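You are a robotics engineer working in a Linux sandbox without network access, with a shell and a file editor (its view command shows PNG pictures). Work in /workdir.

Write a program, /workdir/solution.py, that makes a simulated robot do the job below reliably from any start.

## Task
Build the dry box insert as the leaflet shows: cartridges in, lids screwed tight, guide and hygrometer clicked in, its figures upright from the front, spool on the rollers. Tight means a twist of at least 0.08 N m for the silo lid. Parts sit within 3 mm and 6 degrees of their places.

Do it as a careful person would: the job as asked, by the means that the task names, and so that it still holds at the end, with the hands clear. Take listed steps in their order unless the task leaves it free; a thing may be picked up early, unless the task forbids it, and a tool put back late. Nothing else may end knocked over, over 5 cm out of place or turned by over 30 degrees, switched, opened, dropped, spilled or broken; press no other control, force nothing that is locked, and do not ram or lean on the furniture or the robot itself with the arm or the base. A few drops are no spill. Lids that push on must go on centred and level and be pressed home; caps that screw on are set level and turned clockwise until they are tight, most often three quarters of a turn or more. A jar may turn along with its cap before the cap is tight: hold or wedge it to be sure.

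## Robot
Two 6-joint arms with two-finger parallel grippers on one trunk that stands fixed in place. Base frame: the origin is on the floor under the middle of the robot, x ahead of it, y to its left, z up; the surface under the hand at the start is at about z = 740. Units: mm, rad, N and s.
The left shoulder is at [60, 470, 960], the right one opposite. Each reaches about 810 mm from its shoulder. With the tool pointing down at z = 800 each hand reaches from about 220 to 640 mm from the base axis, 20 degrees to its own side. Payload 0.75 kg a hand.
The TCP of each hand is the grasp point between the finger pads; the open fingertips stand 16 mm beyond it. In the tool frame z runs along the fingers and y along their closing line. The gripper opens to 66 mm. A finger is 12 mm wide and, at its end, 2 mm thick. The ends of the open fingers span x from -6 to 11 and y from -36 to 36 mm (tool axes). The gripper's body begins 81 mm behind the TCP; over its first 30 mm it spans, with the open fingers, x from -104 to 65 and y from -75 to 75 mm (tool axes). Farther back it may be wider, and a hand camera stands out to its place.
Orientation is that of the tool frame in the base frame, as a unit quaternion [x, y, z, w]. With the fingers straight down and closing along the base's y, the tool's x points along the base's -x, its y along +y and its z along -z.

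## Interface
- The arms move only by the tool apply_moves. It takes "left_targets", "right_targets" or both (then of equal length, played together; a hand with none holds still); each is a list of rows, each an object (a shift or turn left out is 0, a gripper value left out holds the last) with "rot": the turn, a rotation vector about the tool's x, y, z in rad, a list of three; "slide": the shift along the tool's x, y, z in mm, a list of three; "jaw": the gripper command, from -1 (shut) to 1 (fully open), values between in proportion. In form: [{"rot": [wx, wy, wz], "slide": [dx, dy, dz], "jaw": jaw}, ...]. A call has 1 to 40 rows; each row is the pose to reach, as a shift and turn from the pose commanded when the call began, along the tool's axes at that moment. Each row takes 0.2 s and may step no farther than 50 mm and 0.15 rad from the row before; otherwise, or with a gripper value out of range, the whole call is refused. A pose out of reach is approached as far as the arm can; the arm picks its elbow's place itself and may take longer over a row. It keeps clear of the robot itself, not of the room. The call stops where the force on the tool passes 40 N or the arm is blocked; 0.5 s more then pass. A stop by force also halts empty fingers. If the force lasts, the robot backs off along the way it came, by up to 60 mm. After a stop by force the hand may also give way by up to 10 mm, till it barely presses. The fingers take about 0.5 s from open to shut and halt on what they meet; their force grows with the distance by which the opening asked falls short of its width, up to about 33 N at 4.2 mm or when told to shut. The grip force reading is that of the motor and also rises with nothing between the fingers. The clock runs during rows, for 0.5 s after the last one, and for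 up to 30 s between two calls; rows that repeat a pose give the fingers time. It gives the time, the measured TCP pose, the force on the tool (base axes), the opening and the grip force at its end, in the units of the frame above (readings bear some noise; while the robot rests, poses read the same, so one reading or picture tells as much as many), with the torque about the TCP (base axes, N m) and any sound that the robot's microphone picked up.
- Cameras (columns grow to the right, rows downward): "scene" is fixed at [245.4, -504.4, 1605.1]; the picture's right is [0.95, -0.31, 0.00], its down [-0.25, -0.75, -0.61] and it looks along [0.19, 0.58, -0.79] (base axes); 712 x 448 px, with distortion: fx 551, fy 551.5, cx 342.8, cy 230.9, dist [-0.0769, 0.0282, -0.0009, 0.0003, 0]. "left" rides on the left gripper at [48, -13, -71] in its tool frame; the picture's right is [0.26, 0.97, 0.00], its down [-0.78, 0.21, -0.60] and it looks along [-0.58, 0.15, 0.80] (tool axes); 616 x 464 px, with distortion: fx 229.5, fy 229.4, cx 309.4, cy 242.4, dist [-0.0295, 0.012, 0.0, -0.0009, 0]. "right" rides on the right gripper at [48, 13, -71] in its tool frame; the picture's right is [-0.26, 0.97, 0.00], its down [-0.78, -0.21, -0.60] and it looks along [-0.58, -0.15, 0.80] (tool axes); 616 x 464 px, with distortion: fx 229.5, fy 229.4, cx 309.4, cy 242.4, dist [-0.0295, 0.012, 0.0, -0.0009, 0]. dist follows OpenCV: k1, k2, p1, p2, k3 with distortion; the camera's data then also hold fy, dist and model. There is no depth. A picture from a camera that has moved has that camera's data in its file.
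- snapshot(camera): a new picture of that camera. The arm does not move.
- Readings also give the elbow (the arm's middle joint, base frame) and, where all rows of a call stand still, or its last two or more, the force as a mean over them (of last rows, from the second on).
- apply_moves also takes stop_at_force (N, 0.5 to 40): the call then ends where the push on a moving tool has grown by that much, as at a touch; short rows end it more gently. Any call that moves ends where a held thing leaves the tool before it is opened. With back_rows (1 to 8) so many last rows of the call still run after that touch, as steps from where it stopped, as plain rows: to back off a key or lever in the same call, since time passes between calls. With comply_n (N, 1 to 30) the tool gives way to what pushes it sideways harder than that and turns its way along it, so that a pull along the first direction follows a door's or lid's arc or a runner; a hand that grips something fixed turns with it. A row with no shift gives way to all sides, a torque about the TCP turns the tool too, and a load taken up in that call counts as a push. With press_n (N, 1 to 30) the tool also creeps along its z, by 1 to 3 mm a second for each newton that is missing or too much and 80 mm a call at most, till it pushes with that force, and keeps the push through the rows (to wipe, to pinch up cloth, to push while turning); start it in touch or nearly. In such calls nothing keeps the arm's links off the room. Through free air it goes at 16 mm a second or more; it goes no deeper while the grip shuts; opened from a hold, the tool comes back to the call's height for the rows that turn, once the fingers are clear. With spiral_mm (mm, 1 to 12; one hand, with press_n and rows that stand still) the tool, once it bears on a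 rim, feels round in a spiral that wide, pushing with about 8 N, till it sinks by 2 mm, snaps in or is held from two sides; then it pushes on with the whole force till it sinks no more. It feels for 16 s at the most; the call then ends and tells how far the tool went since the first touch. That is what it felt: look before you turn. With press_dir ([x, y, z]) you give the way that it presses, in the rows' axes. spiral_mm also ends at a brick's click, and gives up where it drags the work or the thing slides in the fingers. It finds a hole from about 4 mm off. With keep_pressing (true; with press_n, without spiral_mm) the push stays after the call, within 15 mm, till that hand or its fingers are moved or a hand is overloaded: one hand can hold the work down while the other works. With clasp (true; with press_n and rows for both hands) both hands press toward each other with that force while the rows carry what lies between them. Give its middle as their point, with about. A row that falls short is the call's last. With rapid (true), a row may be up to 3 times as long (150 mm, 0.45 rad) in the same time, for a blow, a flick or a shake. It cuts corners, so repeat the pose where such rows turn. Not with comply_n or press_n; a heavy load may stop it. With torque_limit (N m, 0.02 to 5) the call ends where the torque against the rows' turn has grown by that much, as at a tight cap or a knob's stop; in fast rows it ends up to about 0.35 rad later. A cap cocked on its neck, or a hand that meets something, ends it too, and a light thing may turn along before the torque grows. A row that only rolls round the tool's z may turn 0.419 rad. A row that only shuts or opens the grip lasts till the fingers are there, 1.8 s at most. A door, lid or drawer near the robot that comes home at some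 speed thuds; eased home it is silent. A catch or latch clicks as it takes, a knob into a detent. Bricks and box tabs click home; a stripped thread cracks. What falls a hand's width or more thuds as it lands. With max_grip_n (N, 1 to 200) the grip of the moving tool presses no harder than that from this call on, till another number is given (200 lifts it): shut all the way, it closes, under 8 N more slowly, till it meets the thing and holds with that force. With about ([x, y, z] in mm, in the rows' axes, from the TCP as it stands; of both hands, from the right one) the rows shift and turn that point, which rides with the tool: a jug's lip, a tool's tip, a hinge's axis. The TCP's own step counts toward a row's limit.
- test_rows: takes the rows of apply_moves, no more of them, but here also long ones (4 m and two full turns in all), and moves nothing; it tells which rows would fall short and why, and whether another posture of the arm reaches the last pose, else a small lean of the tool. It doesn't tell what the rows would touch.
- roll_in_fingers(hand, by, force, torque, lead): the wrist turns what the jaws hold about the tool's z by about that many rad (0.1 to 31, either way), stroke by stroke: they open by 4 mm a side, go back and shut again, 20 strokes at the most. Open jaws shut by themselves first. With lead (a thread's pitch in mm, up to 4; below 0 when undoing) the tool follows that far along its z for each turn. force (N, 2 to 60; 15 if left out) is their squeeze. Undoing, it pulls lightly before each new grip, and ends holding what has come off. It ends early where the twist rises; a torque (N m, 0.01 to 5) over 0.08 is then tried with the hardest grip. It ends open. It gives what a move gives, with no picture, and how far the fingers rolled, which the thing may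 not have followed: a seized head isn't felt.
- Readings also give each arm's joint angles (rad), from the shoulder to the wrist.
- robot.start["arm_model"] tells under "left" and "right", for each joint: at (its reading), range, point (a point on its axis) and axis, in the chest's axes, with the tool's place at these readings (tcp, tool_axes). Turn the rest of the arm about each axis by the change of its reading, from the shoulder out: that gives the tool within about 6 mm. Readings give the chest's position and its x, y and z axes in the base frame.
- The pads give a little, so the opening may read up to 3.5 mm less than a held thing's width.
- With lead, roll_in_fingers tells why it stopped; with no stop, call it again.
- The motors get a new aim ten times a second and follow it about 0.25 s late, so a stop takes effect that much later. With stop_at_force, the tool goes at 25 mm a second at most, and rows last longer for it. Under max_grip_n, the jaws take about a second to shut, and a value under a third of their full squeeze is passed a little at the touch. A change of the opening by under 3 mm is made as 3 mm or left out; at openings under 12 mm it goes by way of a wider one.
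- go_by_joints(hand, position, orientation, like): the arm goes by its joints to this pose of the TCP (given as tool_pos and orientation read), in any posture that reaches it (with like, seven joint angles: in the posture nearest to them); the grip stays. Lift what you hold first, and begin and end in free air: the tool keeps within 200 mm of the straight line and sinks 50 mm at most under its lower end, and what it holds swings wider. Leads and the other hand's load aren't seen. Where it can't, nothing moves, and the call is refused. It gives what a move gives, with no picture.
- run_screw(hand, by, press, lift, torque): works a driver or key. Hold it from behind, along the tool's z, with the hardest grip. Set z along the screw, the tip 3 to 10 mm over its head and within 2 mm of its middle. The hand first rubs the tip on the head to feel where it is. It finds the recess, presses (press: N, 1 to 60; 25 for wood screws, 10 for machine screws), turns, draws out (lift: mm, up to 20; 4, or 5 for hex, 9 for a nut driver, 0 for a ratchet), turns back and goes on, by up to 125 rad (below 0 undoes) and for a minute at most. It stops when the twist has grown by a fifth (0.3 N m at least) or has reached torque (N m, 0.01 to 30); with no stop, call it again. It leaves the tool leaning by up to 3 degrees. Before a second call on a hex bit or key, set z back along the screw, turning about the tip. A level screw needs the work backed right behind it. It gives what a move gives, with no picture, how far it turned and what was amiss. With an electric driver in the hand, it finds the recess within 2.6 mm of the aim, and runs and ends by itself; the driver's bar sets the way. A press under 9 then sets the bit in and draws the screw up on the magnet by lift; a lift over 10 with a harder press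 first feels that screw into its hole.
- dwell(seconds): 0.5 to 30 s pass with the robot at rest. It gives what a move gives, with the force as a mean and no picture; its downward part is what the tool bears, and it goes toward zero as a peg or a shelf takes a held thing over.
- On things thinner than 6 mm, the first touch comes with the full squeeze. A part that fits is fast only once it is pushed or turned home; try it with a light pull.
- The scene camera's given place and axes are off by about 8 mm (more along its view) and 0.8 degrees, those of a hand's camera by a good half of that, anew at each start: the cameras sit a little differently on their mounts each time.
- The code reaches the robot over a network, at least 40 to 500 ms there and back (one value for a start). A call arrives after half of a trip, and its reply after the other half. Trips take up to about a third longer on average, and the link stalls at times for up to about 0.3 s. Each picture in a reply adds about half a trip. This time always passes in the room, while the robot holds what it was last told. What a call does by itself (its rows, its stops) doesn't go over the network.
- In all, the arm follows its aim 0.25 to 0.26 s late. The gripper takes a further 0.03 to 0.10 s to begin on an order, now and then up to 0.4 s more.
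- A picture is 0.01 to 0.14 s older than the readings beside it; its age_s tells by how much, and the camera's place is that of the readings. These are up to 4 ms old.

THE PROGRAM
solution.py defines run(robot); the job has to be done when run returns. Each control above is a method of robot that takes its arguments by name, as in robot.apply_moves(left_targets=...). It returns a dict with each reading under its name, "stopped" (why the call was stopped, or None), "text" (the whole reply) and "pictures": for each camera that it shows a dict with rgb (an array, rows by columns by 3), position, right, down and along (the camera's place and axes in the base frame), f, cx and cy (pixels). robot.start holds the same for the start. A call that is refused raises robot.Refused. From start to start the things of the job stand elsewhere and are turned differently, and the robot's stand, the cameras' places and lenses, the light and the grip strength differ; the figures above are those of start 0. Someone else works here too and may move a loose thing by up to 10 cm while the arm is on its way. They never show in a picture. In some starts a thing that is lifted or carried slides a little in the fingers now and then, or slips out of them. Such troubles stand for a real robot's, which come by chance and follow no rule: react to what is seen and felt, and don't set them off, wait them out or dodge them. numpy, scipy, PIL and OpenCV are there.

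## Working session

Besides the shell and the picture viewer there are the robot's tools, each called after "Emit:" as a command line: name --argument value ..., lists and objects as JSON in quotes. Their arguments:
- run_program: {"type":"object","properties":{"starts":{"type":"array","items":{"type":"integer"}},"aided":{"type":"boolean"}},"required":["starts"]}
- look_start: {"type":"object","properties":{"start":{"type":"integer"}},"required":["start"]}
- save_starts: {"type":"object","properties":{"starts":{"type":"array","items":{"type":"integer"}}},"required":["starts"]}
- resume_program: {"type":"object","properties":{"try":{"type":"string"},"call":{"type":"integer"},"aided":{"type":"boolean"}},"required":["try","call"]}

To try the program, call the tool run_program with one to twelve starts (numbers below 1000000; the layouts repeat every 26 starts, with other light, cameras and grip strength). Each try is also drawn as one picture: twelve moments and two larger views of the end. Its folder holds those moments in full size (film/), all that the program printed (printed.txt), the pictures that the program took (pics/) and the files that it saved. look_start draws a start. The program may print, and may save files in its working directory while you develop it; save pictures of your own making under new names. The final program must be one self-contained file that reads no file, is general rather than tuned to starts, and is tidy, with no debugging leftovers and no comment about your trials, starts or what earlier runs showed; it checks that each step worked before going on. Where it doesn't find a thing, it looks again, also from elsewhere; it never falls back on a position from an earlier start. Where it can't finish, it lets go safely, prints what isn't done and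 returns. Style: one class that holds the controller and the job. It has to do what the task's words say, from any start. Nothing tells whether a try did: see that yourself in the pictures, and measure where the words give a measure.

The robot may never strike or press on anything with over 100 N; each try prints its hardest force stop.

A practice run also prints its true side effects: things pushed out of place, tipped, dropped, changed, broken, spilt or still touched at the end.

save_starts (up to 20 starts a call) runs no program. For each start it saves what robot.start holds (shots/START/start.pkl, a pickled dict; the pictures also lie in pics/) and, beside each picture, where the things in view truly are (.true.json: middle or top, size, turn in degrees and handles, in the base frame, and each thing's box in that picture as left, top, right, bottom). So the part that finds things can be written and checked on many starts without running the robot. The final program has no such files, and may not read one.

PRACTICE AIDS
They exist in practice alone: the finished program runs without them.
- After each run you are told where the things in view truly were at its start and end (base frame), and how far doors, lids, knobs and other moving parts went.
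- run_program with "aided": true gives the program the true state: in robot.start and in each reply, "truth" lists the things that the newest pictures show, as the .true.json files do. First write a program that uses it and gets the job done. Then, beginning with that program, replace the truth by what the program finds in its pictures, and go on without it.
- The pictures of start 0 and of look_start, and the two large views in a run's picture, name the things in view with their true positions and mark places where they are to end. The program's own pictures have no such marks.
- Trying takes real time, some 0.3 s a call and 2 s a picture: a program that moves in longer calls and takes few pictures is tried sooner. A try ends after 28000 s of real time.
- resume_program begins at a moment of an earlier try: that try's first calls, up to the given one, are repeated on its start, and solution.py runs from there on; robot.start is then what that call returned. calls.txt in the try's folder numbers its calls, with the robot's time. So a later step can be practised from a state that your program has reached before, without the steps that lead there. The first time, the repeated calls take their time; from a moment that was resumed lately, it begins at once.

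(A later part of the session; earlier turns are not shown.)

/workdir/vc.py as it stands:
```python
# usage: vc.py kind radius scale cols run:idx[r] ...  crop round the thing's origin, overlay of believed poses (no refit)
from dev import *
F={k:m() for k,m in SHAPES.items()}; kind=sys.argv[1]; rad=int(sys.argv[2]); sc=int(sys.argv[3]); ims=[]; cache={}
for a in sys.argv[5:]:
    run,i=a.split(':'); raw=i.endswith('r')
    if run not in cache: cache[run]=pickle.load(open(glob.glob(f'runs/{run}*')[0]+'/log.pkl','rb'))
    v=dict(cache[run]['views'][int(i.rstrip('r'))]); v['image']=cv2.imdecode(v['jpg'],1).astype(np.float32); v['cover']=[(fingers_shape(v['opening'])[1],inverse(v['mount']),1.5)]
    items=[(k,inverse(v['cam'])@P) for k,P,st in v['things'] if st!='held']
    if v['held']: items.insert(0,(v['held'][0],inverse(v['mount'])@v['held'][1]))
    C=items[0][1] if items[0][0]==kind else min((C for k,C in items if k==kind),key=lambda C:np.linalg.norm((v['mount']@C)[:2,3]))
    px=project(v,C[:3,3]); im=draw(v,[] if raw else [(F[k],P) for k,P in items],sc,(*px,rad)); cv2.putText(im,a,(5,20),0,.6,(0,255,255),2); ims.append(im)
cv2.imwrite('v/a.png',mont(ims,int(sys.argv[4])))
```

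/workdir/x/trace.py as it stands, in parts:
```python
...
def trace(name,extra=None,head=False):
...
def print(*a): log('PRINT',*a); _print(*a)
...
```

Emit:
run_program --starts '[43,52,53,55,56,57,58,59,60,61,62,63]' --aided true

```text
start 43: the program ran to its end; ended at 724 s after 334 calls; force stops 0; side effects: none; picture: runs/023_start43/film.png
truly, at the start (base frame, mm): insert chassis middle [548.0, -5.0, 762.0], turned 26.0 degrees; spool roller middle [382.0, 238.0, 760.0], turned 7.0 degrees; spool roller middle [389.0, 183.0, 760.0], turned 7.0 degrees; desiccant cartridge middle [433.0, -218.0, 767.0], turned -80.0 degrees; desiccant cartridge middle [505.0, -231.0, 767.0], turned -3.0 degrees; sample spool middle [622.0, 211.0, 815.0], turned -71.0 degrees; silo lid middle [601.0, -224.0, 754.0], turned -164.0 degrees; silo lid middle [477.0, -323.0, 754.0], turned -125.0 degrees; hygrometer middle [729.0, -242.0, 750.0], turned 153.0 degrees; filament guide middle [376.0, 289.0, 785.0], turned -83.0 degrees; roller rest middle [383.0, 232.0, 750.0], turned -83.0 degrees
truly, at the end (base frame, mm): insert chassis middle [339.0, -35.0, 762.0], turned -37.0 degrees; spool roller middle [338.0, -1.0, 762.0], turned -127.0 degrees; spool roller middle [402.0, -50.0, 762.0], turned -127.0 degrees; sample spool middle [369.0, -27.0, 832.0], turned 143.0 degrees; silo lid middle [448.0, -85.0, 790.0], turned 175.0 degrees; silo lid middle [291.0, 35.0, 790.0], turned 31.0 degrees; filament guide middle [254.0, 64.0, 786.0], turned -37.0 degrees; roller rest middle [383.0, 234.0, 750.0], turned -83.0 degrees
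The insert is built.

start 52: the program ran to its end; ended at 694 s after 323 calls; force stops 0; side effects: none; picture: runs/023_start52/film.png
truly, at the start (base frame, mm): insert chassis middle [383.0, -19.0, 762.0], turned 171.0 degrees; spool roller middle [487.0, 314.0, 760.0], turned -3.0 degrees; spool roller middle [487.0, 246.0, 759.0], turned 135.0 degrees; desiccant cartridge middle [605.0, -22.0, 767.0], turned 155.0 degrees; desiccant cartridge middle [374.0, -190.0, 767.0], turned -77.0 degrees; sample spool middle [617.0, 385.0, 815.0], turned -112.0 degrees; silo lid middle [506.0, -173.0, 754.0], turned -112.0 degrees; silo lid middle [622.0, -282.0, 754.0], turned -86.0 degrees; hygrometer middle [653.0, -200.0, 750.0], turned -33.0 degrees; filament guide middle [490.0, 366.0, 785.0], turned -93.0 degrees; roller rest middle [487.0, 308.0, 750.0], turned -93.0 degrees
truly, at the end (base frame, mm): insert chassis middle [329.0, -34.0, 762.0], turned -43.0 degrees; spool roller middle [332.0, 1.0, 762.0], turned -134.0 degrees; spool roller middle [391.0, -55.0, 762.0], turned 47.0 degrees; sample spool middle [362.0, -27.0, 832.0], turned 137.0 degrees; silo lid middle [290.0, 41.0, 790.0], turned 21.0 degrees; silo lid middle [433.0, -95.0, 790.0], turned -73.0 degrees; hygrometer middle [315.0, -77.0, 755.0], turned -43.0 degrees; filament guide middle [255.0, 73.0, 786.0], turned -43.0 degrees; roller rest middle [485.0, 312.0, 750.0], turned -93.0 degrees; spool chock middle [615.0, 385.0, 752.0], turned -112.0 degrees
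The insert is built.

start 53: the program ran to its end; ended at 631 s after 328 calls; force stops 0; side effects: none; picture: runs/023_start53/film.png
truly, at the start (base frame, mm): insert chassis middle [468.0, -37.0, 762.0], turned 22.0 degrees; spool roller middle [516.0, 236.0, 760.0], turned 26.0 degrees; spool roller middle [540.0, 186.0, 760.0], turned 26.0 degrees; desiccant cartridge middle [500.0, -205.0, 767.0], turned -91.0 degrees; desiccant cartridge middle [525.0, -304.0, 767.0], turned -123.0 degrees; sample spool middle [673.0, 336.0, 815.0], turned -94.0 degrees; silo lid middle [561.0, -199.0, 754.0], turned 100.0 degrees; silo lid middle [600.0, -334.0, 754.0], turned 61.0 degrees; hygrometer middle [715.0, -229.0, 750.0], turned -83.0 degrees; filament guide middle [494.0, 283.0, 785.0], turned -64.0 degrees; roller rest middle [519.0, 230.0, 750.0], turned -64.0 degrees
truly, at the end (base frame, mm): insert chassis middle [355.0, -24.0, 762.0], turned -31.0 degrees; spool roller middle [350.0, 10.0, 762.0], turned -121.0 degrees; spool roller middle [419.0, -31.0, 762.0], turned 59.0 degrees; sample spool middle [384.0, -10.0, 832.0], turned 149.0 degrees; silo lid middle [469.0, -61.0, 790.0], turned 22.0 degrees; silo lid middle [299.0, 40.0, 790.0], turned -138.0 degrees; hygrometer middle [349.0, -69.0, 755.0], turned -31.0 degrees; filament guide middle [259.0, 64.0, 786.0], turned -30.0 degrees; roller rest middle [518.0, 231.0, 750.0], turned -64.0 degrees
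The insert is built.

start 55: the program ran to its end; ended at 1084 s after 568 calls; force stops 0; side effects: none; picture: runs/023_start55/film.png
truly, at the start (base frame, mm): insert chassis middle [574.0, 7.0, 762.0], turned 169.0 degrees; spool roller middle [500.0, 255.0, 760.0], turned 37.0 degrees; spool roller middle [533.0, 211.0, 760.0], turned 37.0 degrees; desiccant cartridge middle [558.0, -142.0, 767.0], turned -92.0 degrees; desiccant cartridge middle [359.0, -201.0, 767.0], turned -112.0 degrees; sample spool middle [696.0, 249.0, 815.0], turned -69.0 degrees; silo lid middle [601.0, -218.0, 754.0], turned -27.0 degrees; silo lid middle [631.0, -335.0, 754.0], turned -129.0 degrees; hygrometer middle [686.0, -187.0, 750.0], turned -55.0 degrees; filament guide middle [468.0, 296.0, 785.0], turned -53.0 degrees; roller rest middle [503.0, 250.0, 750.0], turned -53.0 degrees
truly, at the end (base frame, mm): insert chassis middle [347.0, -35.0, 762.0], turned -35.0 degrees; spool roller middle [345.0, 0.0, 762.0], turned -125.0 degrees; spool roller middle [410.0, -46.0, 762.0], turned -125.0 degrees; sample spool middle [696.0, 249.0, 815.0], turned -69.0 degrees; silo lid middle [458.0, -77.0, 796.0], turned 155.0 degrees; silo lid middle [296.0, 33.0, 790.0], turned 31.0 degrees; hygrometer middle [686.0, -187.0, 750.0], turned -55.0 degrees; filament guide middle [467.0, 298.0, 785.0], turned -53.0 degrees; roller rest middle [502.0, 252.0, 750.0], turned -53.0 degrees
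Setback: the lid isn't in its seat.
Setback: no lid is to be had.
Setback: no lid is to be had.
Setback: no lid is to be had.
Setback: no lid is to be had.
Setback: no lid is to be had.
Not done: lid, hygrometer, guide, spool.

start 56: the program ran to its end; ended at 1637 s after 883 calls; force stops 0; side effects: none; picture: runs/023_start56/film.png
truly, at the start (base frame, mm): insert chassis middle [445.0, 104.0, 762.0], turned -159.0 degrees; spool roller middle [376.0, 341.0, 760.0], turned 31.0 degrees; spool roller middle [405.0, 294.0, 760.0], turned 31.0 degrees; desiccant cartridge middle [582.0, -75.0, 767.0], turned 34.0 degrees; desiccant cartridge middle [468.0, -124.0, 767.0], turned -85.0 degrees; sample spool middle [710.0, 365.0, 815.0], turned -109.0 degrees; silo lid middle [564.0, -137.0, 754.0], turned -90.0 degrees; silo lid middle [467.0, -194.0, 754.0], turned -92.0 degrees; hygrometer middle [635.0, -202.0, 750.0], turned -20.0 degrees; filament guide middle [349.0, 386.0, 785.0], turned -59.0 degrees; roller rest middle [379.0, 336.0, 750.0], turned -59.0 degrees
truly, at the end (base frame, mm): insert chassis middle [230.0, 10.0, 762.0], turned -121.0 degrees; spool roller middle [264.0, 15.0, 762.0], turned 150.0 degrees; spool roller middle [223.0, -54.0, 762.0], turned 149.0 degrees; desiccant cartridge middle [193.0, -105.0, 772.0], turned 30.0 degrees; sample spool middle [710.0, 365.0, 815.0], turned -109.0 degrees; silo lid middle [533.0, -167.0, 754.0], turned -92.0 degrees; silo lid middle [294.0, 66.0, 790.0], turned -37.0 degrees; hygrometer middle [635.0, -202.0, 750.0], turned -20.0 degrees; filament guide middle [349.0, 386.0, 785.0], turned -59.0 degrees; roller rest middle [379.0, 336.0, 750.0], turned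 -59.0 degrees
Setback: the lid doesn't come into the fingers.
Setback: the lid doesn't come into the fingers.
Setback: the lid doesn't come into the fingers.
Setback: the lid doesn't come into the fingers.
Setback: the lid doesn't come into the fingers.
Setback: the lid doesn't come into the fingers.
Not done: lid, hygrometer, guide, spool.

start 57: the program ran to its end; ended at 649 s after 332 calls; force stops 0; side effects: none; picture: runs/023_start57/film.png
truly, at the start (base frame, mm): insert chassis middle [466.0, -110.0, 762.0], turned 170.0 degrees; spool roller middle [439.0, 241.0, 760.0], turned -34.0 degrees; spool roller middle [409.0, 195.0, 760.0], turned -34.0 degrees; desiccant cartridge middle [490.0, -238.0, 767.0], turned -98.0 degrees; desiccant cartridge middle [490.0, -319.0, 767.0], turned -75.0 degrees; sample spool middle [610.0, 145.0, 815.0], turned -113.0 degrees; silo lid middle [581.0, -256.0, 754.0], turned -113.0 degrees; silo lid middle [667.0, -356.0, 754.0], turned -68.0 degrees; hygrometer middle [673.0, -259.0, 750.0], turned 163.0 degrees; filament guide middle [468.0, 284.0, 785.0], turned -124.0 degrees; roller rest middle [436.0, 236.0, 750.0], turned -124.0 degrees; spool chock middle [610.0, 145.0, 752.0], turned -113.0 degrees
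truly, at the end (base frame, mm): insert chassis middle [337.0, -41.0, 762.0], turned -37.0 degrees; spool roller middle [336.0, -6.0, 762.0], turned -127.0 degrees; spool roller middle [400.0, -55.0, 762.0], turned -127.0 degrees; sample spool middle [368.0, -31.0, 832.0], turned 143.0 degrees; silo lid middle [289.0, 29.0, 790.0], turned 26.0 degrees; silo lid middle [447.0, -91.0, 790.0], turned -41.0 degrees; filament guide middle [251.0, 57.0, 786.0], turned 143.0 degrees; roller rest middle [434.0, 239.0, 750.0], turned -123.0 degrees
The insert is built.

start 58: the program ran to its end; ended at 631 s after 311 calls; force stops 0; side effects: none; picture: runs/023_start58/film.png
truly, at the start (base frame, mm): insert chassis middle [488.0, 6.0, 762.0], turned -129.0 degrees; spool roller middle [556.0, 322.0, 760.0], turned 24.0 degrees; spool roller middle [579.0, 272.0, 760.0], turned 24.0 degrees; desiccant cartridge middle [450.0, -218.0, 767.0], turned -89.0 degrees; desiccant cartridge middle [506.0, -298.0, 767.0], turned -88.0 degrees; sample spool middle [717.0, 240.0, 815.0], turned -83.0 degrees; silo lid middle [533.0, -194.0, 754.0], turned -62.0 degrees; silo lid middle [583.0, -292.0, 754.0], turned -80.0 degrees; hygrometer middle [688.0, -233.0, 750.0], turned -79.0 degrees; filament guide middle [535.0, 370.0, 785.0], turned -66.0 degrees; roller rest middle [559.0, 317.0, 750.0], turned -66.0 degrees
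truly, at the end (base frame, mm): insert chassis middle [346.0, -23.0, 762.0], turned -36.0 degrees; spool roller middle [344.0, 11.0, 762.0], turned -126.0 degrees; spool roller middle [410.0, -36.0, 762.0], turned 54.0 degrees; sample spool middle [376.0, -13.0, 832.0], turned 144.0 degrees; silo lid middle [457.0, -71.0, 790.0], turned -160.0 degrees; silo lid middle [297.0, 46.0, 790.0], turned 75.0 degrees; filament guide middle [259.0, 74.0, 786.0], turned -36.0 degrees; roller rest middle [558.0, 318.0, 750.0], turned -66.0 degrees
The insert is built.

start 59: the program ran to its end; ended at 586 s after 322 calls; force stops 0; side effects: none; picture: runs/023_start59/film.png
truly, at the start (base frame, mm): insert chassis middle [366.0, 13.0, 762.0], turned -29.0 degrees; spool roller middle [428.0, 308.0, 760.0], turned -2.0 degrees; spool roller middle [426.0, 253.0, 760.0], turned -2.0 degrees; desiccant cartridge middle [417.0, -193.0, 767.0], turned -106.0 degrees; desiccant cartridge middle [489.0, -229.0, 767.0], turned -76.0 degrees; sample spool middle [641.0, 314.0, 815.0], turned -98.0 degrees; silo lid middle [563.0, -184.0, 754.0], turned -64.0 degrees; silo lid middle [662.0, -282.0, 754.0], turned 139.0 degrees; hygrometer middle [623.0, -102.0, 750.0], turned 34.0 degrees; filament guide middle [429.0, 360.0, 785.0], turned -92.0 degrees; roller rest middle [427.0, 302.0, 750.0], turned -92.0 degrees; spool chock middle [641.0, 314.0, 752.0], turned -98.0 degrees
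truly, at the end (base frame, mm): insert chassis middle [354.0, -28.0, 762.0], turned -30.0 degrees; spool roller middle [348.0, 6.0, 762.0], turned -120.0 degrees; spool roller middle [419.0, -34.0, 762.0], turned -120.0 degrees; sample spool middle [383.0, -15.0, 832.0], turned 150.0 degrees; silo lid middle [297.0, 35.0, 790.0], turned 85.0 degrees; silo lid middle [469.0, -64.0, 790.0], turned 169.0 degrees; hygrometer middle [349.0, -73.0, 755.0], turned -30.0 degrees; filament guide middle [257.0, 59.0, 786.0], turned -28.0 degrees; roller rest middle [427.0, 304.0, 750.0], turned -92.0 degrees
The insert is built.

start 60: the program ran to its end; ended at 611 s after 308 calls; force stops 0; side effects: none; picture: runs/023_start60/film.png
truly, at the start (base frame, mm): insert chassis middle [535.0, -41.0, 762.0], turned 16.0 degrees; spool roller middle [376.0, 238.0, 760.0], turned -21.0 degrees; spool roller middle [357.0, 186.0, 760.0], turned -21.0 degrees; desiccant cartridge middle [462.0, -261.0, 767.0], turned -121.0 degrees; desiccant cartridge middle [402.0, -230.0, 767.0], turned -109.0 degrees; sample spool middle [605.0, 293.0, 815.0], turned -94.0 degrees; silo lid middle [581.0, -199.0, 754.0], turned -102.0 degrees; silo lid middle [593.0, -291.0, 754.0], turned -93.0 degrees; hygrometer middle [666.0, -243.0, 750.0], turned -63.0 degrees; filament guide middle [395.0, 287.0, 785.0], turned -111.0 degrees; roller rest middle [374.0, 232.0, 750.0], turned -111.0 degrees
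truly, at the end (base frame, mm): insert chassis middle [349.0, -30.0, 762.0], turned -35.0 degrees; spool roller middle [347.0, 4.0, 762.0], turned -125.0 degrees; spool roller middle [413.0, -42.0, 762.0], turned -125.0 degrees; sample spool middle [380.0, -19.0, 832.0], turned 145.0 degrees; silo lid middle [461.0, -76.0, 790.0], turned 162.0 degrees; silo lid middle [299.0, 38.0, 790.0], turned 55.0 degrees; hygrometer middle [341.0, -75.0, 755.0], turned -35.0 degrees; filament guide middle [260.0, 65.0, 786.0], turned -35.0 degrees; roller rest middle [374.0, 236.0, 750.0], turned -110.0 degrees; spool chock middle [603.0, 293.0, 752.0], turned -94.0 degrees
The insert is built.

start 61: the program ran to its end; ended at 629 s after 322 calls; force stops 0; side effects: none; picture: runs/023_start61/film.png
truly, at the start (base frame, mm): insert chassis middle [370.0, 14.0, 762.0], turned -99.0 degrees; spool roller middle [470.0, 306.0, 760.0], turned 23.0 degrees; spool roller middle [492.0, 256.0, 760.0], turned 23.0 degrees; desiccant cartridge middle [522.0, -136.0, 767.0], turned -76.0 degrees; desiccant cartridge middle [477.0, -259.0, 767.0], turned -92.0 degrees; sample spool middle [617.0, 222.0, 815.0], turned -92.0 degrees; silo lid middle [601.0, -210.0, 754.0], turned 10.0 degrees; silo lid middle [680.0, -198.0, 754.0], turned 177.0 degrees; hygrometer middle [672.0, -120.0, 750.0], turned -72.0 degrees; filament guide middle [450.0, 354.0, 785.0], turned -67.0 degrees; roller rest middle [473.0, 301.0, 750.0], turned -67.0 degrees; spool chock middle [617.0, 222.0, 752.0], turned -92.0 degrees
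truly, at the end (base frame, mm): insert chassis middle [355.0, -35.0, 762.0], turned -35.0 degrees; spool roller middle [353.0, 0.0, 762.0], turned 55.0 degrees; spool roller middle [419.0, -47.0, 762.0], turned 55.0 degrees; sample spool middle [385.0, -25.0, 832.0], turned 145.0 degrees; silo lid middle [305.0, 34.0, 790.0], turned 167.0 degrees; silo lid middle [466.0, -81.0, 790.0], turned 171.0 degrees; hygrometer middle [346.0, -79.0, 755.0], turned -35.0 degrees; filament guide middle [267.0, 61.0, 786.0], turned -35.0 degrees; roller rest middle [471.0, 303.0, 750.0], turned -67.0 degrees
The insert is built.

start 62: the program ran to its end; ended at 714 s after 326 calls; force stops 0; side effects: none; picture: runs/023_start62/film.png
truly, at the start (base frame, mm): insert chassis middle [528.0, -32.0, 762.0], turned -8.0 degrees; spool roller middle [411.0, 173.0, 760.0], turned 17.0 degrees; spool roller middle [440.0, 123.0, 760.0], turned 19.0 degrees; desiccant cartridge middle [489.0, -287.0, 767.0], turned -117.0 degrees; desiccant cartridge middle [415.0, -302.0, 767.0], turned -111.0 degrees; sample spool middle [624.0, 230.0, 815.0], turned -123.0 degrees; silo lid middle [638.0, -314.0, 754.0], turned -102.0 degrees; silo lid middle [691.0, -391.0, 754.0], turned -62.0 degrees; hygrometer middle [599.0, -235.0, 750.0], turned -61.0 degrees; filament guide middle [396.0, 223.0, 785.0], turned -73.0 degrees; roller rest middle [412.0, 168.0, 750.0], turned -73.0 degrees; spool chock middle [624.0, 230.0, 752.0], turned -123.0 degrees
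truly, at the end (base frame, mm): insert chassis middle [341.0, -13.0, 762.0], turned -44.0 degrees; spool roller middle [344.0, 21.0, 762.0], turned -134.0 degrees; spool roller middle [403.0, -34.0, 762.0], turned -134.0 degrees; sample spool middle [373.0, -6.0, 832.0], turned 136.0 degrees; silo lid middle [301.0, 62.0, 790.0], turned 146.0 degrees; silo lid middle [445.0, -74.0, 790.0], turned -35.0 degrees; hygrometer middle [326.0, -56.0, 755.0], turned -43.0 degrees; filament guide middle [267.0, 94.0, 786.0], turned -43.0 degrees; roller rest middle [411.0, 172.0, 750.0], turned -72.0 degrees
The insert is built.

start 63: the program ran to its end; ended at 1224 s after 566 calls; force stops 0; side effects: none; picture: runs/023_start63/film.png
truly, at the start (base frame, mm): insert chassis middle [536.0, 27.0, 762.0], turned -167.0 degrees; spool roller middle [420.0, 265.0, 760.0], turned 13.0 degrees; spool roller middle [432.0, 211.0, 760.0], turned 13.0 degrees; desiccant cartridge middle [477.0, -111.0, 767.0], turned -58.0 degrees; desiccant cartridge middle [372.0, -140.0, 767.0], turned -81.0 degrees; sample spool middle [616.0, 279.0, 815.0], turned -101.0 degrees; silo lid middle [472.0, -202.0, 754.0], turned -95.0 degrees; silo lid middle [528.0, -298.0, 754.0], turned -59.0 degrees; hygrometer middle [698.0, -214.0, 750.0], turned 47.0 degrees; filament guide middle [409.0, 316.0, 785.0], turned -77.0 degrees; roller rest middle [421.0, 259.0, 750.0], turned -77.0 degrees; spool chock middle [616.0, 279.0, 752.0], turned -101.0 degrees
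truly, at the end (base frame, mm): insert chassis middle [246.0, -1.0, 762.0], turned -102.0 degrees; spool roller middle [276.0, 14.0, 762.0], turned 168.0 degrees; spool roller middle [260.0, -64.0, 762.0], turned 168.0 degrees; sample spool middle [616.0, 279.0, 815.0], turned -101.0 degrees; silo lid middle [289.0, 72.0, 790.0], turned -30.0 degrees; silo lid middle [250.0, -121.0, 796.0], turned -59.0 degrees; hygrometer middle [698.0, -214.0, 750.0], turned 47.0 degrees; filament guide middle [408.0, 316.0, 785.0], turned -77.0 degrees; roller rest middle [421.0, 259.0, 750.0], turned -77.0 degrees
Setback: the lid isn't in its seat.
Setback: no lid is to be had.
Setback: no lid is to be had.
Setback: no lid is to be had.
Setback: no lid is to be had.
Setback: no lid is to be had.
Not done: lid, hygrometer, guide, spool.
```

```bash
cd /workdir && for s in 55 63; do echo == $s; awk '/^BUILD lid/{n++} n==2' runs/023_start$s/trace.txt | head -42 | cut -c1-165 | grep -v twist; done
```

```text
== 55
BUILD lid [99.  0. 36.]  #198 t377
 PICK right lid@[ 605. -215.  740.] [ 604. -215.  766.]  #198 t377
  see v59 lid@[ 605. -215.  740.] -> True 0.82/100 
  see v60 lid@[ 605. -213.  739.] -> True 0.85/103 
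  see v61 lid@[ 605. -213.  739.] 2.00 0.03 -> True 0.86/104 
 pick  -> True  open 45.9 pitch 10
 SET_DOWN right  #208 t390
  see_load v62 -> True 0.92/98 [ 6.3 -0.2 26.7] tilt -11.6
 PICK right lid@[ 573. -240.  740.] [ 573. -240.  766.]  #213 t401
  see v63 lid@[ 573. -240.  740.] -> True 0.76/87 
  see v64 lid@[ 573. -241.  739.] -> True 0.72/84 
  see v65 lid@[ 573. -241.  739.] 2.00 0.03 -> True 0.81/95 
 pick  -> True  open 45.9 pitch 0
 HOVER right [99.  0. 36.]  #222 t415
  see_load v66 -> True 0.87/90 [ 0.6 -0.2 24.2] tilt -1.3
  see_chassis v66 -> True 0.62/128 [-0.7  0.3  0.1]
  see_load v67 -> True 0.83/86 [ 0.6 -0.2 24.2] tilt -1.2
  see_chassis v67 -> True 0.59/89 [-0.2  0.   0. ]
 lower right [99.  0. 36.] 15 -> True  [ 1.3  0.1 16.4] F[1. 1. 2.]
 lower right [99.  0. 36.] 4.50 -> True  [-0.6  1.8  6.6] F[-1. -1. 10.]
 SITS right lid@[460. -74. 783.] [99.  0. 36.] 4.50  #230 t429
  see_chassis v68 -> True 0.71/197 [ 0.6  0.  -0. ]
  see v68 lid@[461. -76. 778.] 3 0.10 (3 0.04) -> True 0.94/115 [99.  0. 43.]
  see_chassis v69 -> True 0.80/212 [0.  0.2 0.1]
  see v69 lid@[462. -76. 778.] 3 0.10 (3 0.04) -> True 0.88/113 [98.  1. 42.]
  see_chassis v70 -> True 0.83/375 [-0.2  0.  -0. ]
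  see v70 lid@[461. -76. 778.] 3 0.10 (3 0.04) -> True 0.95/121 [99. -0. 42.]
  see_chassis v71 -> True 0.72/145 [ 0.2  0.1 -0. ]
  see v71 lid@[462. -76. 778.] 3 0.10 (3 0.04) -> True 0.90/114 [98.  1. 42.]
  see_chassis v72 -> True 0.86/339 [-0.   0.1 -0. ]
  see v72 lid@[462. -76. 778.] 3 0.10 (3 0.04) -> True 0.93/118 [98.  1. 42.]
 sits  -> False   TRUE[96.5  2.3 37. ] y-170 t9 TRUE[-99.3  -0.6  36. ] y66 t0
 LOSE right lid@[461. -74. 782.]  #239 t445
  survey v73 -> None 0.99/142 guide@[466. 301. 744.] spool@[699. 253. 815.] hygrometer@[ 691. -182.  740.]
  survey v74 -> None 0.26/68 guide@[466. 301. 744.] spool@[699. 253. 815.] hygrometer@[ 691. -182.  740.]
  survey v75 -> None 1.00/142 guide@[466. 301. 744.] spool@[699. 253. 815.] hygrometer@[ 690. -183.  740.]
  survey v76 -> None 1.00/143 guide@[466. 301. 744.] spool@[699. 253. 815.] hygrometer@[ 691. -182.  740.]
  survey v77 -> None 0.52/32 guide@[466. 301. 744.] spool@[699. 253. 815.] hygrometer@[ 691. -182.  740.]
  survey v78 -> None 0.20/74 guide@[466. 301. 744.] spool@[699. 253. 815.] hygrometer@[ 691. -182.  740.]
  survey v79 -> None 1.00/143 guide@[466. 301. 744.] spool@[699. 253. 815.] hygrometer@[ 691. -182.  740.]
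  survey v80 -> None 0.19/69 guide@[466. 301. 744.] spool@[699. 253. 815.] hygrometer@[ 691. -182.  740.]
  survey v81 -> None 1.00/142 guide@[466. 301. 744.] spool@[699. 253. 815.] hygrometer@[ 689. -184.  740.]
== 63
BUILD lid [99.  0. 36.]  #209 t445
 PICK right lid@[ 521. -300.  740.] [ 522. -300.  766.]  #209 t445
  see v53 lid@[ 521. -300.  740.] -> True 0.84/97 
  see v54 lid@[ 522. -301.  740.] -> True 0.73/85 
  see v55 lid@[ 521. -301.  740.] 2.00 0.03 -> True 0.75/88 
 pick  -> True  open 44.4 pitch 0
 HOVER right [99.  0. 36.]  #220 t469
  see_load v56 -> True 0.78/73 [ 1.5 -0.2 25.8] tilt 0.1
  see_chassis v56 -> True 0.70/231 [0.3 0.2 0.1]
  see_load v57 -> True 0.79/74 [ 1.5 -0.2 25.8] tilt 0.1
  see_chassis v57 -> True 0.73/191 [-0.  0.  0.]
 lower right [99.  0. 36.] 15 -> True  [ 1.  -0.2 15.6] F[1. 0. 2.]
 lower right [99.  0. 36.] 4.50 -> True  [1.1 0.3 9. ] F[ 0. -2. 15.]
 SITS right lid@[ 244. -123.  785.] [99.  0. 36.] 4.50  #228 t483
  see_chassis v58 -> True 0.75/241 [ 0.2 -0.3  0.1]
  see v58 lid@[ 242. -123.  778.] 3 0.10 (3 0.04) -> True 0.81/98 [99.  1. 43.]
  see_chassis v59 -> True 0.78/273 [-0.2  0.1 -0.1]
  see v59 lid@[ 242. -123.  778.] 3 0.10 (3 0.04) -> True 0.93/118 [99.  1. 43.]
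  see_chassis v60 -> True 0.67/318 [-0.4 -0.1  0. ]
  see v60 lid@[ 242. -122.  778.] 3 0.10 (3 0.04) -> True 0.94/119 [100.   1.  44.]
  see_chassis v61 -> True 0.65/237 [0.1 0.1 0. ]
  see v61 lid@[ 242. -122.  778.] 3 0.10 (3 0.04) -> True 0.89/107 [98.  2. 41.]
  see_chassis v62 -> True 0.81/292 [-0.   0.1 -0. ]
  see v62 lid@[ 243. -122.  778.] 3 0.10 (3 0.04) -> True 0.94/119 [99.  1. 43.]
 sits  -> False   TRUE[-98.8  -0.1  36. ] y72 t0 TRUE[98.   1.9 39. ] y43 t7
 LOSE right lid@[ 244. -123.  783.]  #237 t501
  survey v63 -> None 0.67/22 spool@[615. 281. 815.] guide@[406. 318. 744.] hygrometer@[ 693. -219.  740.]
  survey v64 -> None 0.54/20 spool@[615. 281. 815.] guide@[406. 318. 744.] hygrometer@[ 693. -219.  740.]
  survey v65 -> None 0.99/141 spool@[615. 281. 815.] guide@[406. 318. 744.] hygrometer@[ 694. -218.  740.]
  survey v66 -> None 1.00/143 spool@[615. 281. 815.] guide@[406. 318. 744.] hygrometer@[ 694. -218.  740.]
  survey v67 -> None  spool@[615. 281. 815.] guide@[406. 318. 744.] hygrometer@[ 694. -218.  740.]
  survey v68 -> None 0.71/27 spool@[615. 281. 815.] guide@[406. 318. 744.] hygrometer@[ 694. -218.  740.]
  survey v69 -> None 1.00/143 spool@[615. 281. 815.] guide@[406. 318. 744.] hygrometer@[ 693. -218.  740.]
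  survey v70 -> None 1.00/94 spool@[615. 281. 815.] guide@[406. 318. 744.] hygrometer@[ 695. -218.  740.]
  survey v71 -> None 1.00/143 spool@[615. 281. 815.] guide@[406. 318. 744.] hygrometer@[ 694. -218.  740.]
  survey v72 -> None 0.99/141 spool@[615. 281. 815.] guide@[406. 318. 744.] hygrometer@[ 693. -217.  740.]
  survey v73 -> None  spool@[615. 281. 815.] guide@[406. 318. 744.] hygrometer@[ 693. -217.  740.]
  survey v74 -> None 0.21/68 spool@[615. 281. 815.] guide@[406. 318. 744.] hygrometer@[ 693. -217.  740.]
  survey v75 -> None 1.00/141 spool@[615. 281. 815.] guide@[406. 318. 744.] hygrometer@[ 693. -218.  740.]
  survey v76 -> None 0.76/68 spool@[615. 281. 815.] guide@[407. 315. 744.] hygrometer@[ 693. -218.  740.]
  survey v77 -> None 0.92/265 spool@[616. 277. 815.] guide@[407. 315. 744.] hygrometer@[ 693. -218.  740.]
  survey v78 -> None 0.91/314 spool@[616. 277. 815.] guide@[407. 315. 744.] hygrometer@[ 693. -218.  740.]
```

```bash
cd /workdir && grep -n -E "DRAG|drag |BUILD|PRINT" runs/023_start56/trace.txt | head -22| cut -c1-150; awk '/^BUILD lid/{n++} n==2' runs/023_start56/trace.txt | head -22 | cut -c1-165;  grep -E "DRAG|drag " runs/023_start63/trace.txt | cut -c1-150
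```

```text
25:  DRAG right [96.  0. 44.] 37 ..  #42 t78
29:  drag  -> None  [363.   -1.2 -40.5]
30:BUILD roller [40.  0. 22.]  #53 t99
47:BUILD roller [-40.   0.  22.]  #73 t135
64:BUILD cartridge [-99.   0.   5.]  #92 t168
81:BUILD cartridge [99.  0.  5.]  #111 t205
98:BUILD lid [-99.   0.  36.]  #129 t230
145:BUILD lid [99.  0. 36.]  #182 t367
202:PRINT Setback: the lid doesn't come into the fingers.
204:BUILD lid [99.  0. 36.]  #299 t580
261:PRINT Setback: the lid doesn't come into the fingers.
263:BUILD lid [99.  0. 36.]  #415 t792
320:PRINT Setback: the lid doesn't come into the fingers.
322:BUILD lid [99.  0. 36.]  #531 t1001
379:PRINT Setback: the lid doesn't come into the fingers.
381:BUILD lid [99.  0. 36.]  #647 t1210
438:PRINT Setback: the lid doesn't come into the fingers.
440:BUILD lid [99.  0. 36.]  #763 t1419
497:PRINT Setback: the lid doesn't come into the fingers.
499:PRINT Not done: lid, hygrometer, guide, spool.
BUILD lid [99.  0. 36.]  #182 t367
 PICK right lid@[ 560. -137.  740.] [ 559. -137.  766.]  #182 t367
  see v53 lid@[ 560. -137.  740.] -> True 0.86/103 
  see v54 lid@[ 559. -136.  739.] -> True 0.85/103 
  see v55 lid@[ 559. -136.  739.] 2.00 0.03 -> True 0.82/98 
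 pick  -> True  open 45.8 pitch 10
 SET_DOWN right  #192 t384
  see_load v56 -> True 0.85/89 [ 3.2 -0.2 25.5] tilt -10.8
 PICK right lid@[ 528. -166.  740.] [ 529. -166.  766.]  #197 t395
  see v57 lid@[ 528. -166.  740.] -> True 0.76/86 
  see v58 lid@[ 529. -167.  739.] -> True 0.80/93 
  see v59 lid@[ 529. -167.  739.] 2.00 0.03 -> True 0.80/93 
 pick  -> True  open 44.4 pitch 0
 SET_DOWN right  #206 t410
  see_load v60 -> True 0.83/78 [ 2.2 -0.  25.6] tilt -1.6
 PICK right lid@[ 528. -165.  740.] [ 529. -165.  766.]  #211 t421
  see v61 lid@[ 528. -165.  740.] -> True 0.79/89 
  see v62 lid@[ 529. -166.  739.] -> True 0.77/88 
  see v63 lid@[ 529. -166.  739.] 2.00 0.03 -> True 0.84/98 
 pick  -> True  open 45.8 pitch 0
 SET_DOWN right  #220 t436
  see_load v64 -> True 0.86/89 [ 1.  -0.1 24.5] tilt -1.2
  DRAG right [96. -1. 44.] 37 ..  #42 t86
  drag  -> None  [352.1  -1.4 -48.4]
```

```bash
cd /workdir && for s in 56 63; do echo == $s; awk '/^BUILD lid/{n++} n==1' runs/023_start$s/trace.txt | cut -c1-165 | awk '/twist/{printf "%s ",$4; next} {print}' | tail -24; done; cat t_scr.py 2>/dev/null | head -30
```

```text
== 56
 lower right [-99.   0.  36.] 4.50 -> True  [-1.3 -0.9  4.4] F[ -5. -11.   5.]
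 SITS right lid@[287.  63. 780.] [-99.   0.  36.] 4.50  #146 t255
  see_chassis v50 -> True 0.75/368 [ 0.7 -0.5  0.2]
  see v50 lid@[288.  63. 778.] 3 0.10 (3 0.04) -> True 0.87/99 [-99.  -0.  41.]
 sits  -> True   TRUE[-98.8  -0.1  40. ] y-96 t0
 SCREW right lid@[288.  63. 776.]  #147 t255
  see_chassis v51 -> True 0.63/163 [-0.4 -0.1  0. ]
  SAID stopped in row 40 (right hand): the torque grew by the amount asked; the commanded pose is now the measured one
  TIGHTEN right  #154 t285
-0.00 0.05 0.03 0.02 0.04 0.02 0.02   tighten  -> False  roll -0.14 F[ 2.  4. 11.]
  FAR right [-0.4  4.2 12.9] at [287.  62. 804.]
  FAR right [ 2.   1.9 12.8] at [287.  62. 802.]
  FAR right [-0.6  4.  12.5] at [287.  62. 802.]
  SAID stopped in row 12 (right hand): the torque grew by the amount asked; the commanded pose is now the measured one
  FAR right [ 3.9  3.  15.3] at [287.  62. 800.]
  TIGHTEN right  #175 t360
-0.18 0.05 0.16 0.31   tighten  -> True  roll -2.02 F[ -3. -10.   6.]
  FAR right [ 0.   1.4 13.5] at [288.  63. 876.]
 SITS right lid@[288.  63. 776.] [-99.   0.  36.] 0  #181 t367
  see_chassis v52 -> False 0.06/21 [0. 0. 0.]
  see_chassis v52 [ 97. -62. 215.] -> False 0.62/254 [0. 0. 0.]
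  see_chassis v52 [ 97. -62. 215.] -> True 0.62/252 [ 0.  -0.1 -0. ]
  see v52 lid@[289.  66. 776.] 3 0.10 (3 0.04) -> True 0.95/109 [-99.   0.  36.]
 sits  -> True   TRUE[-99.5  -1.   36. ] y84 t0
== 63
-0.01 -0.00 0.04 0.02 0.06 0.03 0.05   tighten  -> False  roll -2.42 F[ 0.  1. -2.]
  SAID stopped in row 4 (right hand): the torque grew by the amount asked; the commanded pose is now the measured one
  TIGHTEN right  #161 t326
-0.05 0.01 0.01 0.01 -0.00 0.02 0.05   tighten  -> False  roll -2.19 F[ 4. 12. -3.]
  SAID stopped in row 3 (right hand): the torque grew by the amount asked; the commanded pose is now the measured one
  TIGHTEN right  #169 t336
-0.02 0.07 0.06 0.04 0.02 0.03 0.04   tighten  -> False  roll -2.05 F[-3. -8. 10.]
  SAID stopped in row 3 (right hand): the torque grew by the amount asked; the commanded pose is now the measured one
  TIGHTEN right  #177 t346
-0.05 0.01 0.02 0.03 0.03 0.05 0.04   tighten  -> False  roll -1.90 F[ 3.  8. 13.]
  FAR right [ 0.4  3.6 12.9] at [284.  69. 804.]
  FAR right [ 1.5  2.1 12.7] at [284.  69. 802.]
  FAR right [ 1.   3.5 13.1] at [284.  69. 802.]
  SAID stopped in row 3 (right hand): the torque grew by the amount asked; the commanded pose is now the measured one
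  FAR right [ 3.6  2.8 15.7] at [284.  69. 800.]
  TIGHTEN right  #198 t432
-0.14 -0.04 0.14 0.17 0.16 0.22 0.17 0.32   tighten  -> True  roll -2.48 F[-3. -7.  7.]
  FAR right [ 1.1  2.1 15.4] at [286.  68. 877.]
 SITS right lid@[285.  70. 776.] [-99.   0.  36.] 0  #208 t445
  see_chassis v52 -> False 0.06/22 [0. 0. 0.]
  see_chassis v52 [ 90. -55. 244.] -> False 0.63/228 [0. 0. 0.]
  see_chassis v52 [ 90. -55. 244.] -> True 0.64/253 [0.  0.1 0. ]
  see v52 lid@[285.  71. 776.] 3 0.10 (3 0.04) -> True 0.95/111 [-99.  -0.  36.]
 sits  -> True   TRUE[-99.8  -0.3  36. ] y72 t0
```

```bash
cd /workdir && cat > t_lid.py <<'E'
import glob,re,sys
for d in sorted(glob.glob('runs/%s*'%sys.argv[1])):
    L=[re.sub(r'\s+',' ',l.strip()) for l in open(d+'/trace.txt')]
    for i,l in enumerate(L):
        if l.startswith('lower') and '36.] 4.50' in l:
            side='-9' if '[-99' in l else '9'
            t=[x for x in L[i:] if x.startswith('sits')][0]
            tr=[x for x in t.split('TRUE')[1:] if x.replace('[ ','[').startswith('['+side) or x.startswith('[-100' if side=='-9' else '[100')]
            ld=[x for x in L[:i] if x.startswith('see_load')][-1]
            print(d[-2:],side[0],L[i-1].split('True')[-1].split('F')[0],l.split('->')[1],'|',ld.split('[')[1],'|',tr and tr[0], 'PRESS' if L[i+1].startswith('press') else '')
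E
python3 t_lid.py 02[23]; python3 vc.py lid 60 3 4 023_start55:67 023_start55:68r 023_start55:70r 023_start55:71r
```

```text
39 -  [ 0.3 -0.2 15.3]   True [-1.2 -1. 4.5] F[ 2. 3. 12.] |  0.5 -0.3 22.4] tilt 0.2 | [-98.9 -0.8 40. ] y-48 t0 
39 9  [ 0.4 0.5 16. ]   True [ 0.3 -1.2 5.6] F[ 0. -2. 10.] |  0.4 -0.2 26.3] tilt -1.2 | [99.1 -0.2 40. ] y106 t0  
40 -  [ 0.5 0.2 15.5]   True [-0.2 -0.6 4.8] F[-1. -2. 9.] |  1.5 -0.2 25.6] tilt -0.5 | [-98.2 -0.1 40. ] y98 t0 
40 9  [ 1.2 1. 15.7]   True [1.2 0.5 8.4] F[ 0. 0. 12.] |  0.5 0. 26. ] tilt 1.4 | [98.8 -0.4 40. ] y37 t0  
41 -  [-0.7 0.7 15.2]   True [-0.6 -0.1 5.1] F[-3. -6. 7.] |  1. -0.1 24.6] tilt -0.1 | [-99.3 -0.6 40. ] y-87 t0 
41 9  [-0.5 -1.6 14.2]   True [-0.6 -0.6 4.7] F[-1. -0. 9.] |  0.2 -0.2 24.3] tilt 1.6 | [98.9 0.2 40. ] y41 t0  
43 -  [-0.3 -0.1 14.7]   True [-1. -0.8 4.7] F[ 0. -0. 9.] |  2. -0.4 28.1] tilt 0.1 | [-98.9 -0.5 40. ] y-106 t0 
43 9  [ 0.2 -0.4 14.9]   True [-0.3 -1.1 5. ] F[-6. -7. 8.] | -0. -0.3 25.6] tilt -1.1 | [99.1 -1.9 40. ] y33 t0  
44 -  [ 0.3 0.1 14.3]   True [ 0.1 -0.8 4.5] F[-1. -3. 8.] |  0.9 -0.1 26.1] tilt 0.3 | [-98.9 -0.5 40. ] y-83 t0 
44 9  [ 0.3 -1.1 14.2]   True [ 0.3 -1.3 5.5] F[-5. -5. 8.] |  1.8 -0.3 27. ] tilt -4.5 | [99.1 -0.7 40. ] y18 t0  
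45 -  [ 1.2 0.5 16.6]   True [-1.1 -0.7 4.5] F[-1. -0. 9.] |  1.4 -0.1 23.4] tilt 0.4 | [-99.3 -0.8 40. ] y-71 t0 
45 9  [-0.4 0.6 15.6]   True [-0.6 -0.7 4.6] F[1. 1. 7.] | -1.4 -0.4 21.6] tilt 2.1 | [99.8 0.1 40. ] y-131 t0 
46 -  [ 0.8 -0.3 15.1]   True [ 0.9 -0.1 8.2] F[ 1. -0. 11.] |  0.9 -0.1 24.8] tilt 0.2 | [-98.3 -0.3 40. ] y-45 t0 
46 9  [-0.6 0.1 15.6]   True [0.1 0.1 4.3] F[-4. -3. 7.] |  0.2 -0. 26.1] tilt 1.2 | [98.9 1.5 40. ] y52 t0  
47 -  [ 0.5 -0.2 15.4]   True [-0.5 -0.8 3.9] F[-1. -3. 7.] |  1.9 -0.2 24.6] tilt 0.4 | [-98.5 0.5 40. ] y-58 t0 
47 9  [-0.2 -0.2 15.4]   True [ 0.4 -1.1 5.2] F[ 6. 5. 12.] |  1.4 -0.1 27. ] tilt 1.2 | [98.5 0.7 40. ] y-141 t0  
48 -  [-1. -0.3 14.1]   True [-1.2 -0.8 4.7] F[-2. -5. 8.] | -0.4 -0.4 23. ] tilt 0.3 | [-99.3 -0.8 40. ] y-117 t0 
48 9  [ 1.3 0.1 15.6]   True [ 1.7 -0.2 8.6] F[ 0. 0. 14.] |  0.3 -0.1 26.6] tilt 1.4 | [99.6 0.2 40. ] y58 t0  
49 -  [-0.1 0.4 13.8]   True [-0.6 0.2 4.5] F[2. 2. 9.] |  0.9 -0.2 24.9] tilt 0.4 | [-99.5 0.6 40. ] y84 t0 
49 9  [ 0.8 0. 15. ]   True [-0.6 -0.5 4.5] F[-1. -2. 10.] |  1.6 -0.2 25.1] tilt -1.3 | [99.7 -1.3 40. ] y-114 t0 
50 -  [ 0.1 -1.3 15.5]   True [-0. -0.9 4.9] F[-3. -7. 6.] |  1.3 -0.3 24. ] tilt 0.5 | [-99.6 0.3 40. ] y-177 t0 
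50 9  [ 0.2 -1.6 16.5]   True [-0.2 -1.7 5.7] F[3. 3. 7.] |  0.3 -0.3 22.9] tilt -0.7 | [98.7 -1.2 40. ] y135 t0  
51 -  [-0.3 0.3 15. ]   True [-0.5 -0.5 4.6] F[ 2. 2. 12.] |  0.9 -0.1 25.6] tilt 0.2 | [-99. 0.4 40. ] y-81 t0 
51 9  [ 0.4 0.7 16.5]   True [ 0.4 -0.7 4.8] F[ 5. 6. 11.] | -0.7 -0.2 24.8] tilt 1.9 | [99.4 -0.5 40. ] y105 t0  
43 -  [-1.1 -2.3 11.7]   True [-0.7 -1. 4.5] F[-1. -2. 9.] |  2.4 -0.2 27.9] tilt 0.2 | [-98.4 0.9 40. ] y-111 t0 
43 9  [ 0.5 -0.7 14.2]   True [-0.2 -0.9 4.7] F[ 4. 2. 12.] |  2.4 -0.3 26. ] tilt -1.1 | [100. -0.1 40. ] y33 t0  
52 -  [ 0.3 -0.2 15.6]   True [-0.5 -1. 4.1] F[ 1. 1. 11.] |  0. -0.2 24.8] tilt 0.2 | [-99.1 0.6 40. ] y-116 t0 
52 9  [-0.6 -0.9 14.7]   True [-0.9 -0.4 4.6] F[ 1. -0. 9.] |  0.5 -0.1 25.6] tilt 1.4 | [99.9 -0. 40. ] y150 t0 
53 -  [-0.9 -0.4 14.5]   True [-1. -1. 4.7] F[ 2. 4. 10.] |  0.1 -0.2 24.4] tilt 0.6 | [-98.7 0.6 40. ] y72 t0 
53 9  [-0.5 -0.4 15.2]   True [-1. 0.5 6.8] F[ 2. 3. 12.] |  0.4 -0.2 24.9] tilt -1.3 | [98.5 0. 40. ] y-127 t0  
55 -  [ 1.1 0.6 15.6]   True [ 1.1 -0.9 6.8] F[-2. -6. 10.] | -0.2 -0.1 23.7] tilt 0.2 | [-99.6 0.3 40. ] y-114 t0 
55 9  [ 1.3 0.1 16.4]   True [-0.6 1.8 6.6] F[-1. -1. 10.] |  0.6 -0.2 24.2] tilt -1.2 | [96.5 2.3 37. ] y-170 t9  
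56 -  [-0.3 0.4 14.3]   True [-1.3 -0.9 4.4] F[ -5. -11. 5.] |  2.1 -0.1 26.9] tilt -0.1 | [-98.8 -0.1 40. ] y-96 t0 
57 -  [ 0.1 -0.1 15.8]   True [-1. -1.1 4.7] F[ 2. 6. 11.] | -0.2 -0.3 25.6] tilt 0.3 | [-99.6 -0.8 40. ] y-116 t0 
57 9  [ 0.3 1.6 17.6]   True [-0.4 -0.4 4.2] F[2. 2. 7.] | -1. -0.2 24.9] tilt -1.2 | [98.9 -0.1 40. ] y176 t0 
58 -  [-0.2 0.3 14.9]   True [-0.3 -0.5 4.8] F[-3. -7. 8.] |  1.2 -0.3 25.1] tilt 0.1 | [-98.8 -0.1 40. ] y-69 t0 
58 9  [-0.3 0.1 16. ]   True [-0.6 -1.9 5.1] F[-1. -1. 9.] |  0.4 -0.3 26. ] tilt -0.6 | [99.2 -0.7 40. ] y56 t0  
59 -  [ 0.3 0.1 16.1]   True [-0.2 -0.9 4.7] F[-3. -4. 11.] |  0.8 -0.3 25.4] tilt 0.5 | [-98.9 0.5 40. ] y-65 t0 
59 9  [-0.7 -0.1 13.9]   True [-0.1 -0.3 4.6] F[ 2. 2. 11.] | -0.3 -0.2 25. ] tilt 1.8 | [98.5 1.3 40. ] y19 t0 
60 -  [ 1.2 1.1 16.1]   True [0.5 0. 4.5] F[-2. -3. 7.] | -0.4 -0.3 24.6] tilt 1.0 | [-99.3 0.4 40. ] y-90 t0 
60 9  [-0.1 -0.3 14.6]   False [0.4 0.3 9.6] F[-4. -5. 10.] | -1.1 -0.1 21.4] tilt 1.9 | [99.4 -0.5 40. ] y15 t0  
61 -  [ 0.2 0.5 15.7]   True [-0.3 -0. 4.8] F[-1. -1. 10.] |  2.1 -0.3 26.5] tilt -0.0 | [-99.8 -0. 40. ] y23 t0 
61 9  [ 0.8 -0.8 13.8]   True [ 0.2 -1.4 4.4] F[ 3. 1. 12.] |  0.7 -0.3 24.3] tilt -1.4 | [98.1 1.1 40. ] y27 t0 
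62 -  [ 0.3 -0.6 14.6]   True [-0.3 -1. 4.6] F[-2. -3. 8.] |  1.6 -0.1 26.6] tilt 0.1 | [-99. 0. 40.] y9 t0 
62 9  [ 0.4 -0.3 15.7]   True [-0.7 -1.3 5. ] F[2. 2. 8.] |  0.8 -0.1 26.6] tilt 1.6 | [98.8 -0.4 40. ] y-171 t0 
63 -  [-0.1 0.2 15.1]   True [-0.1 0.1 4.6] F[-2. -4. 8.] |  0.8 -0. 25.4] tilt 0.4 | [-99.2 -0.1 40. ] y-107 t0 
63 9  [ 1. -0.2 15.6]   True [1.1 0.3 9. ] F[ 0. -2. 15.] |  1.5 -0.2 25.8] tilt 0.1 | [98. 1.9 39. ] y43 t7 
```

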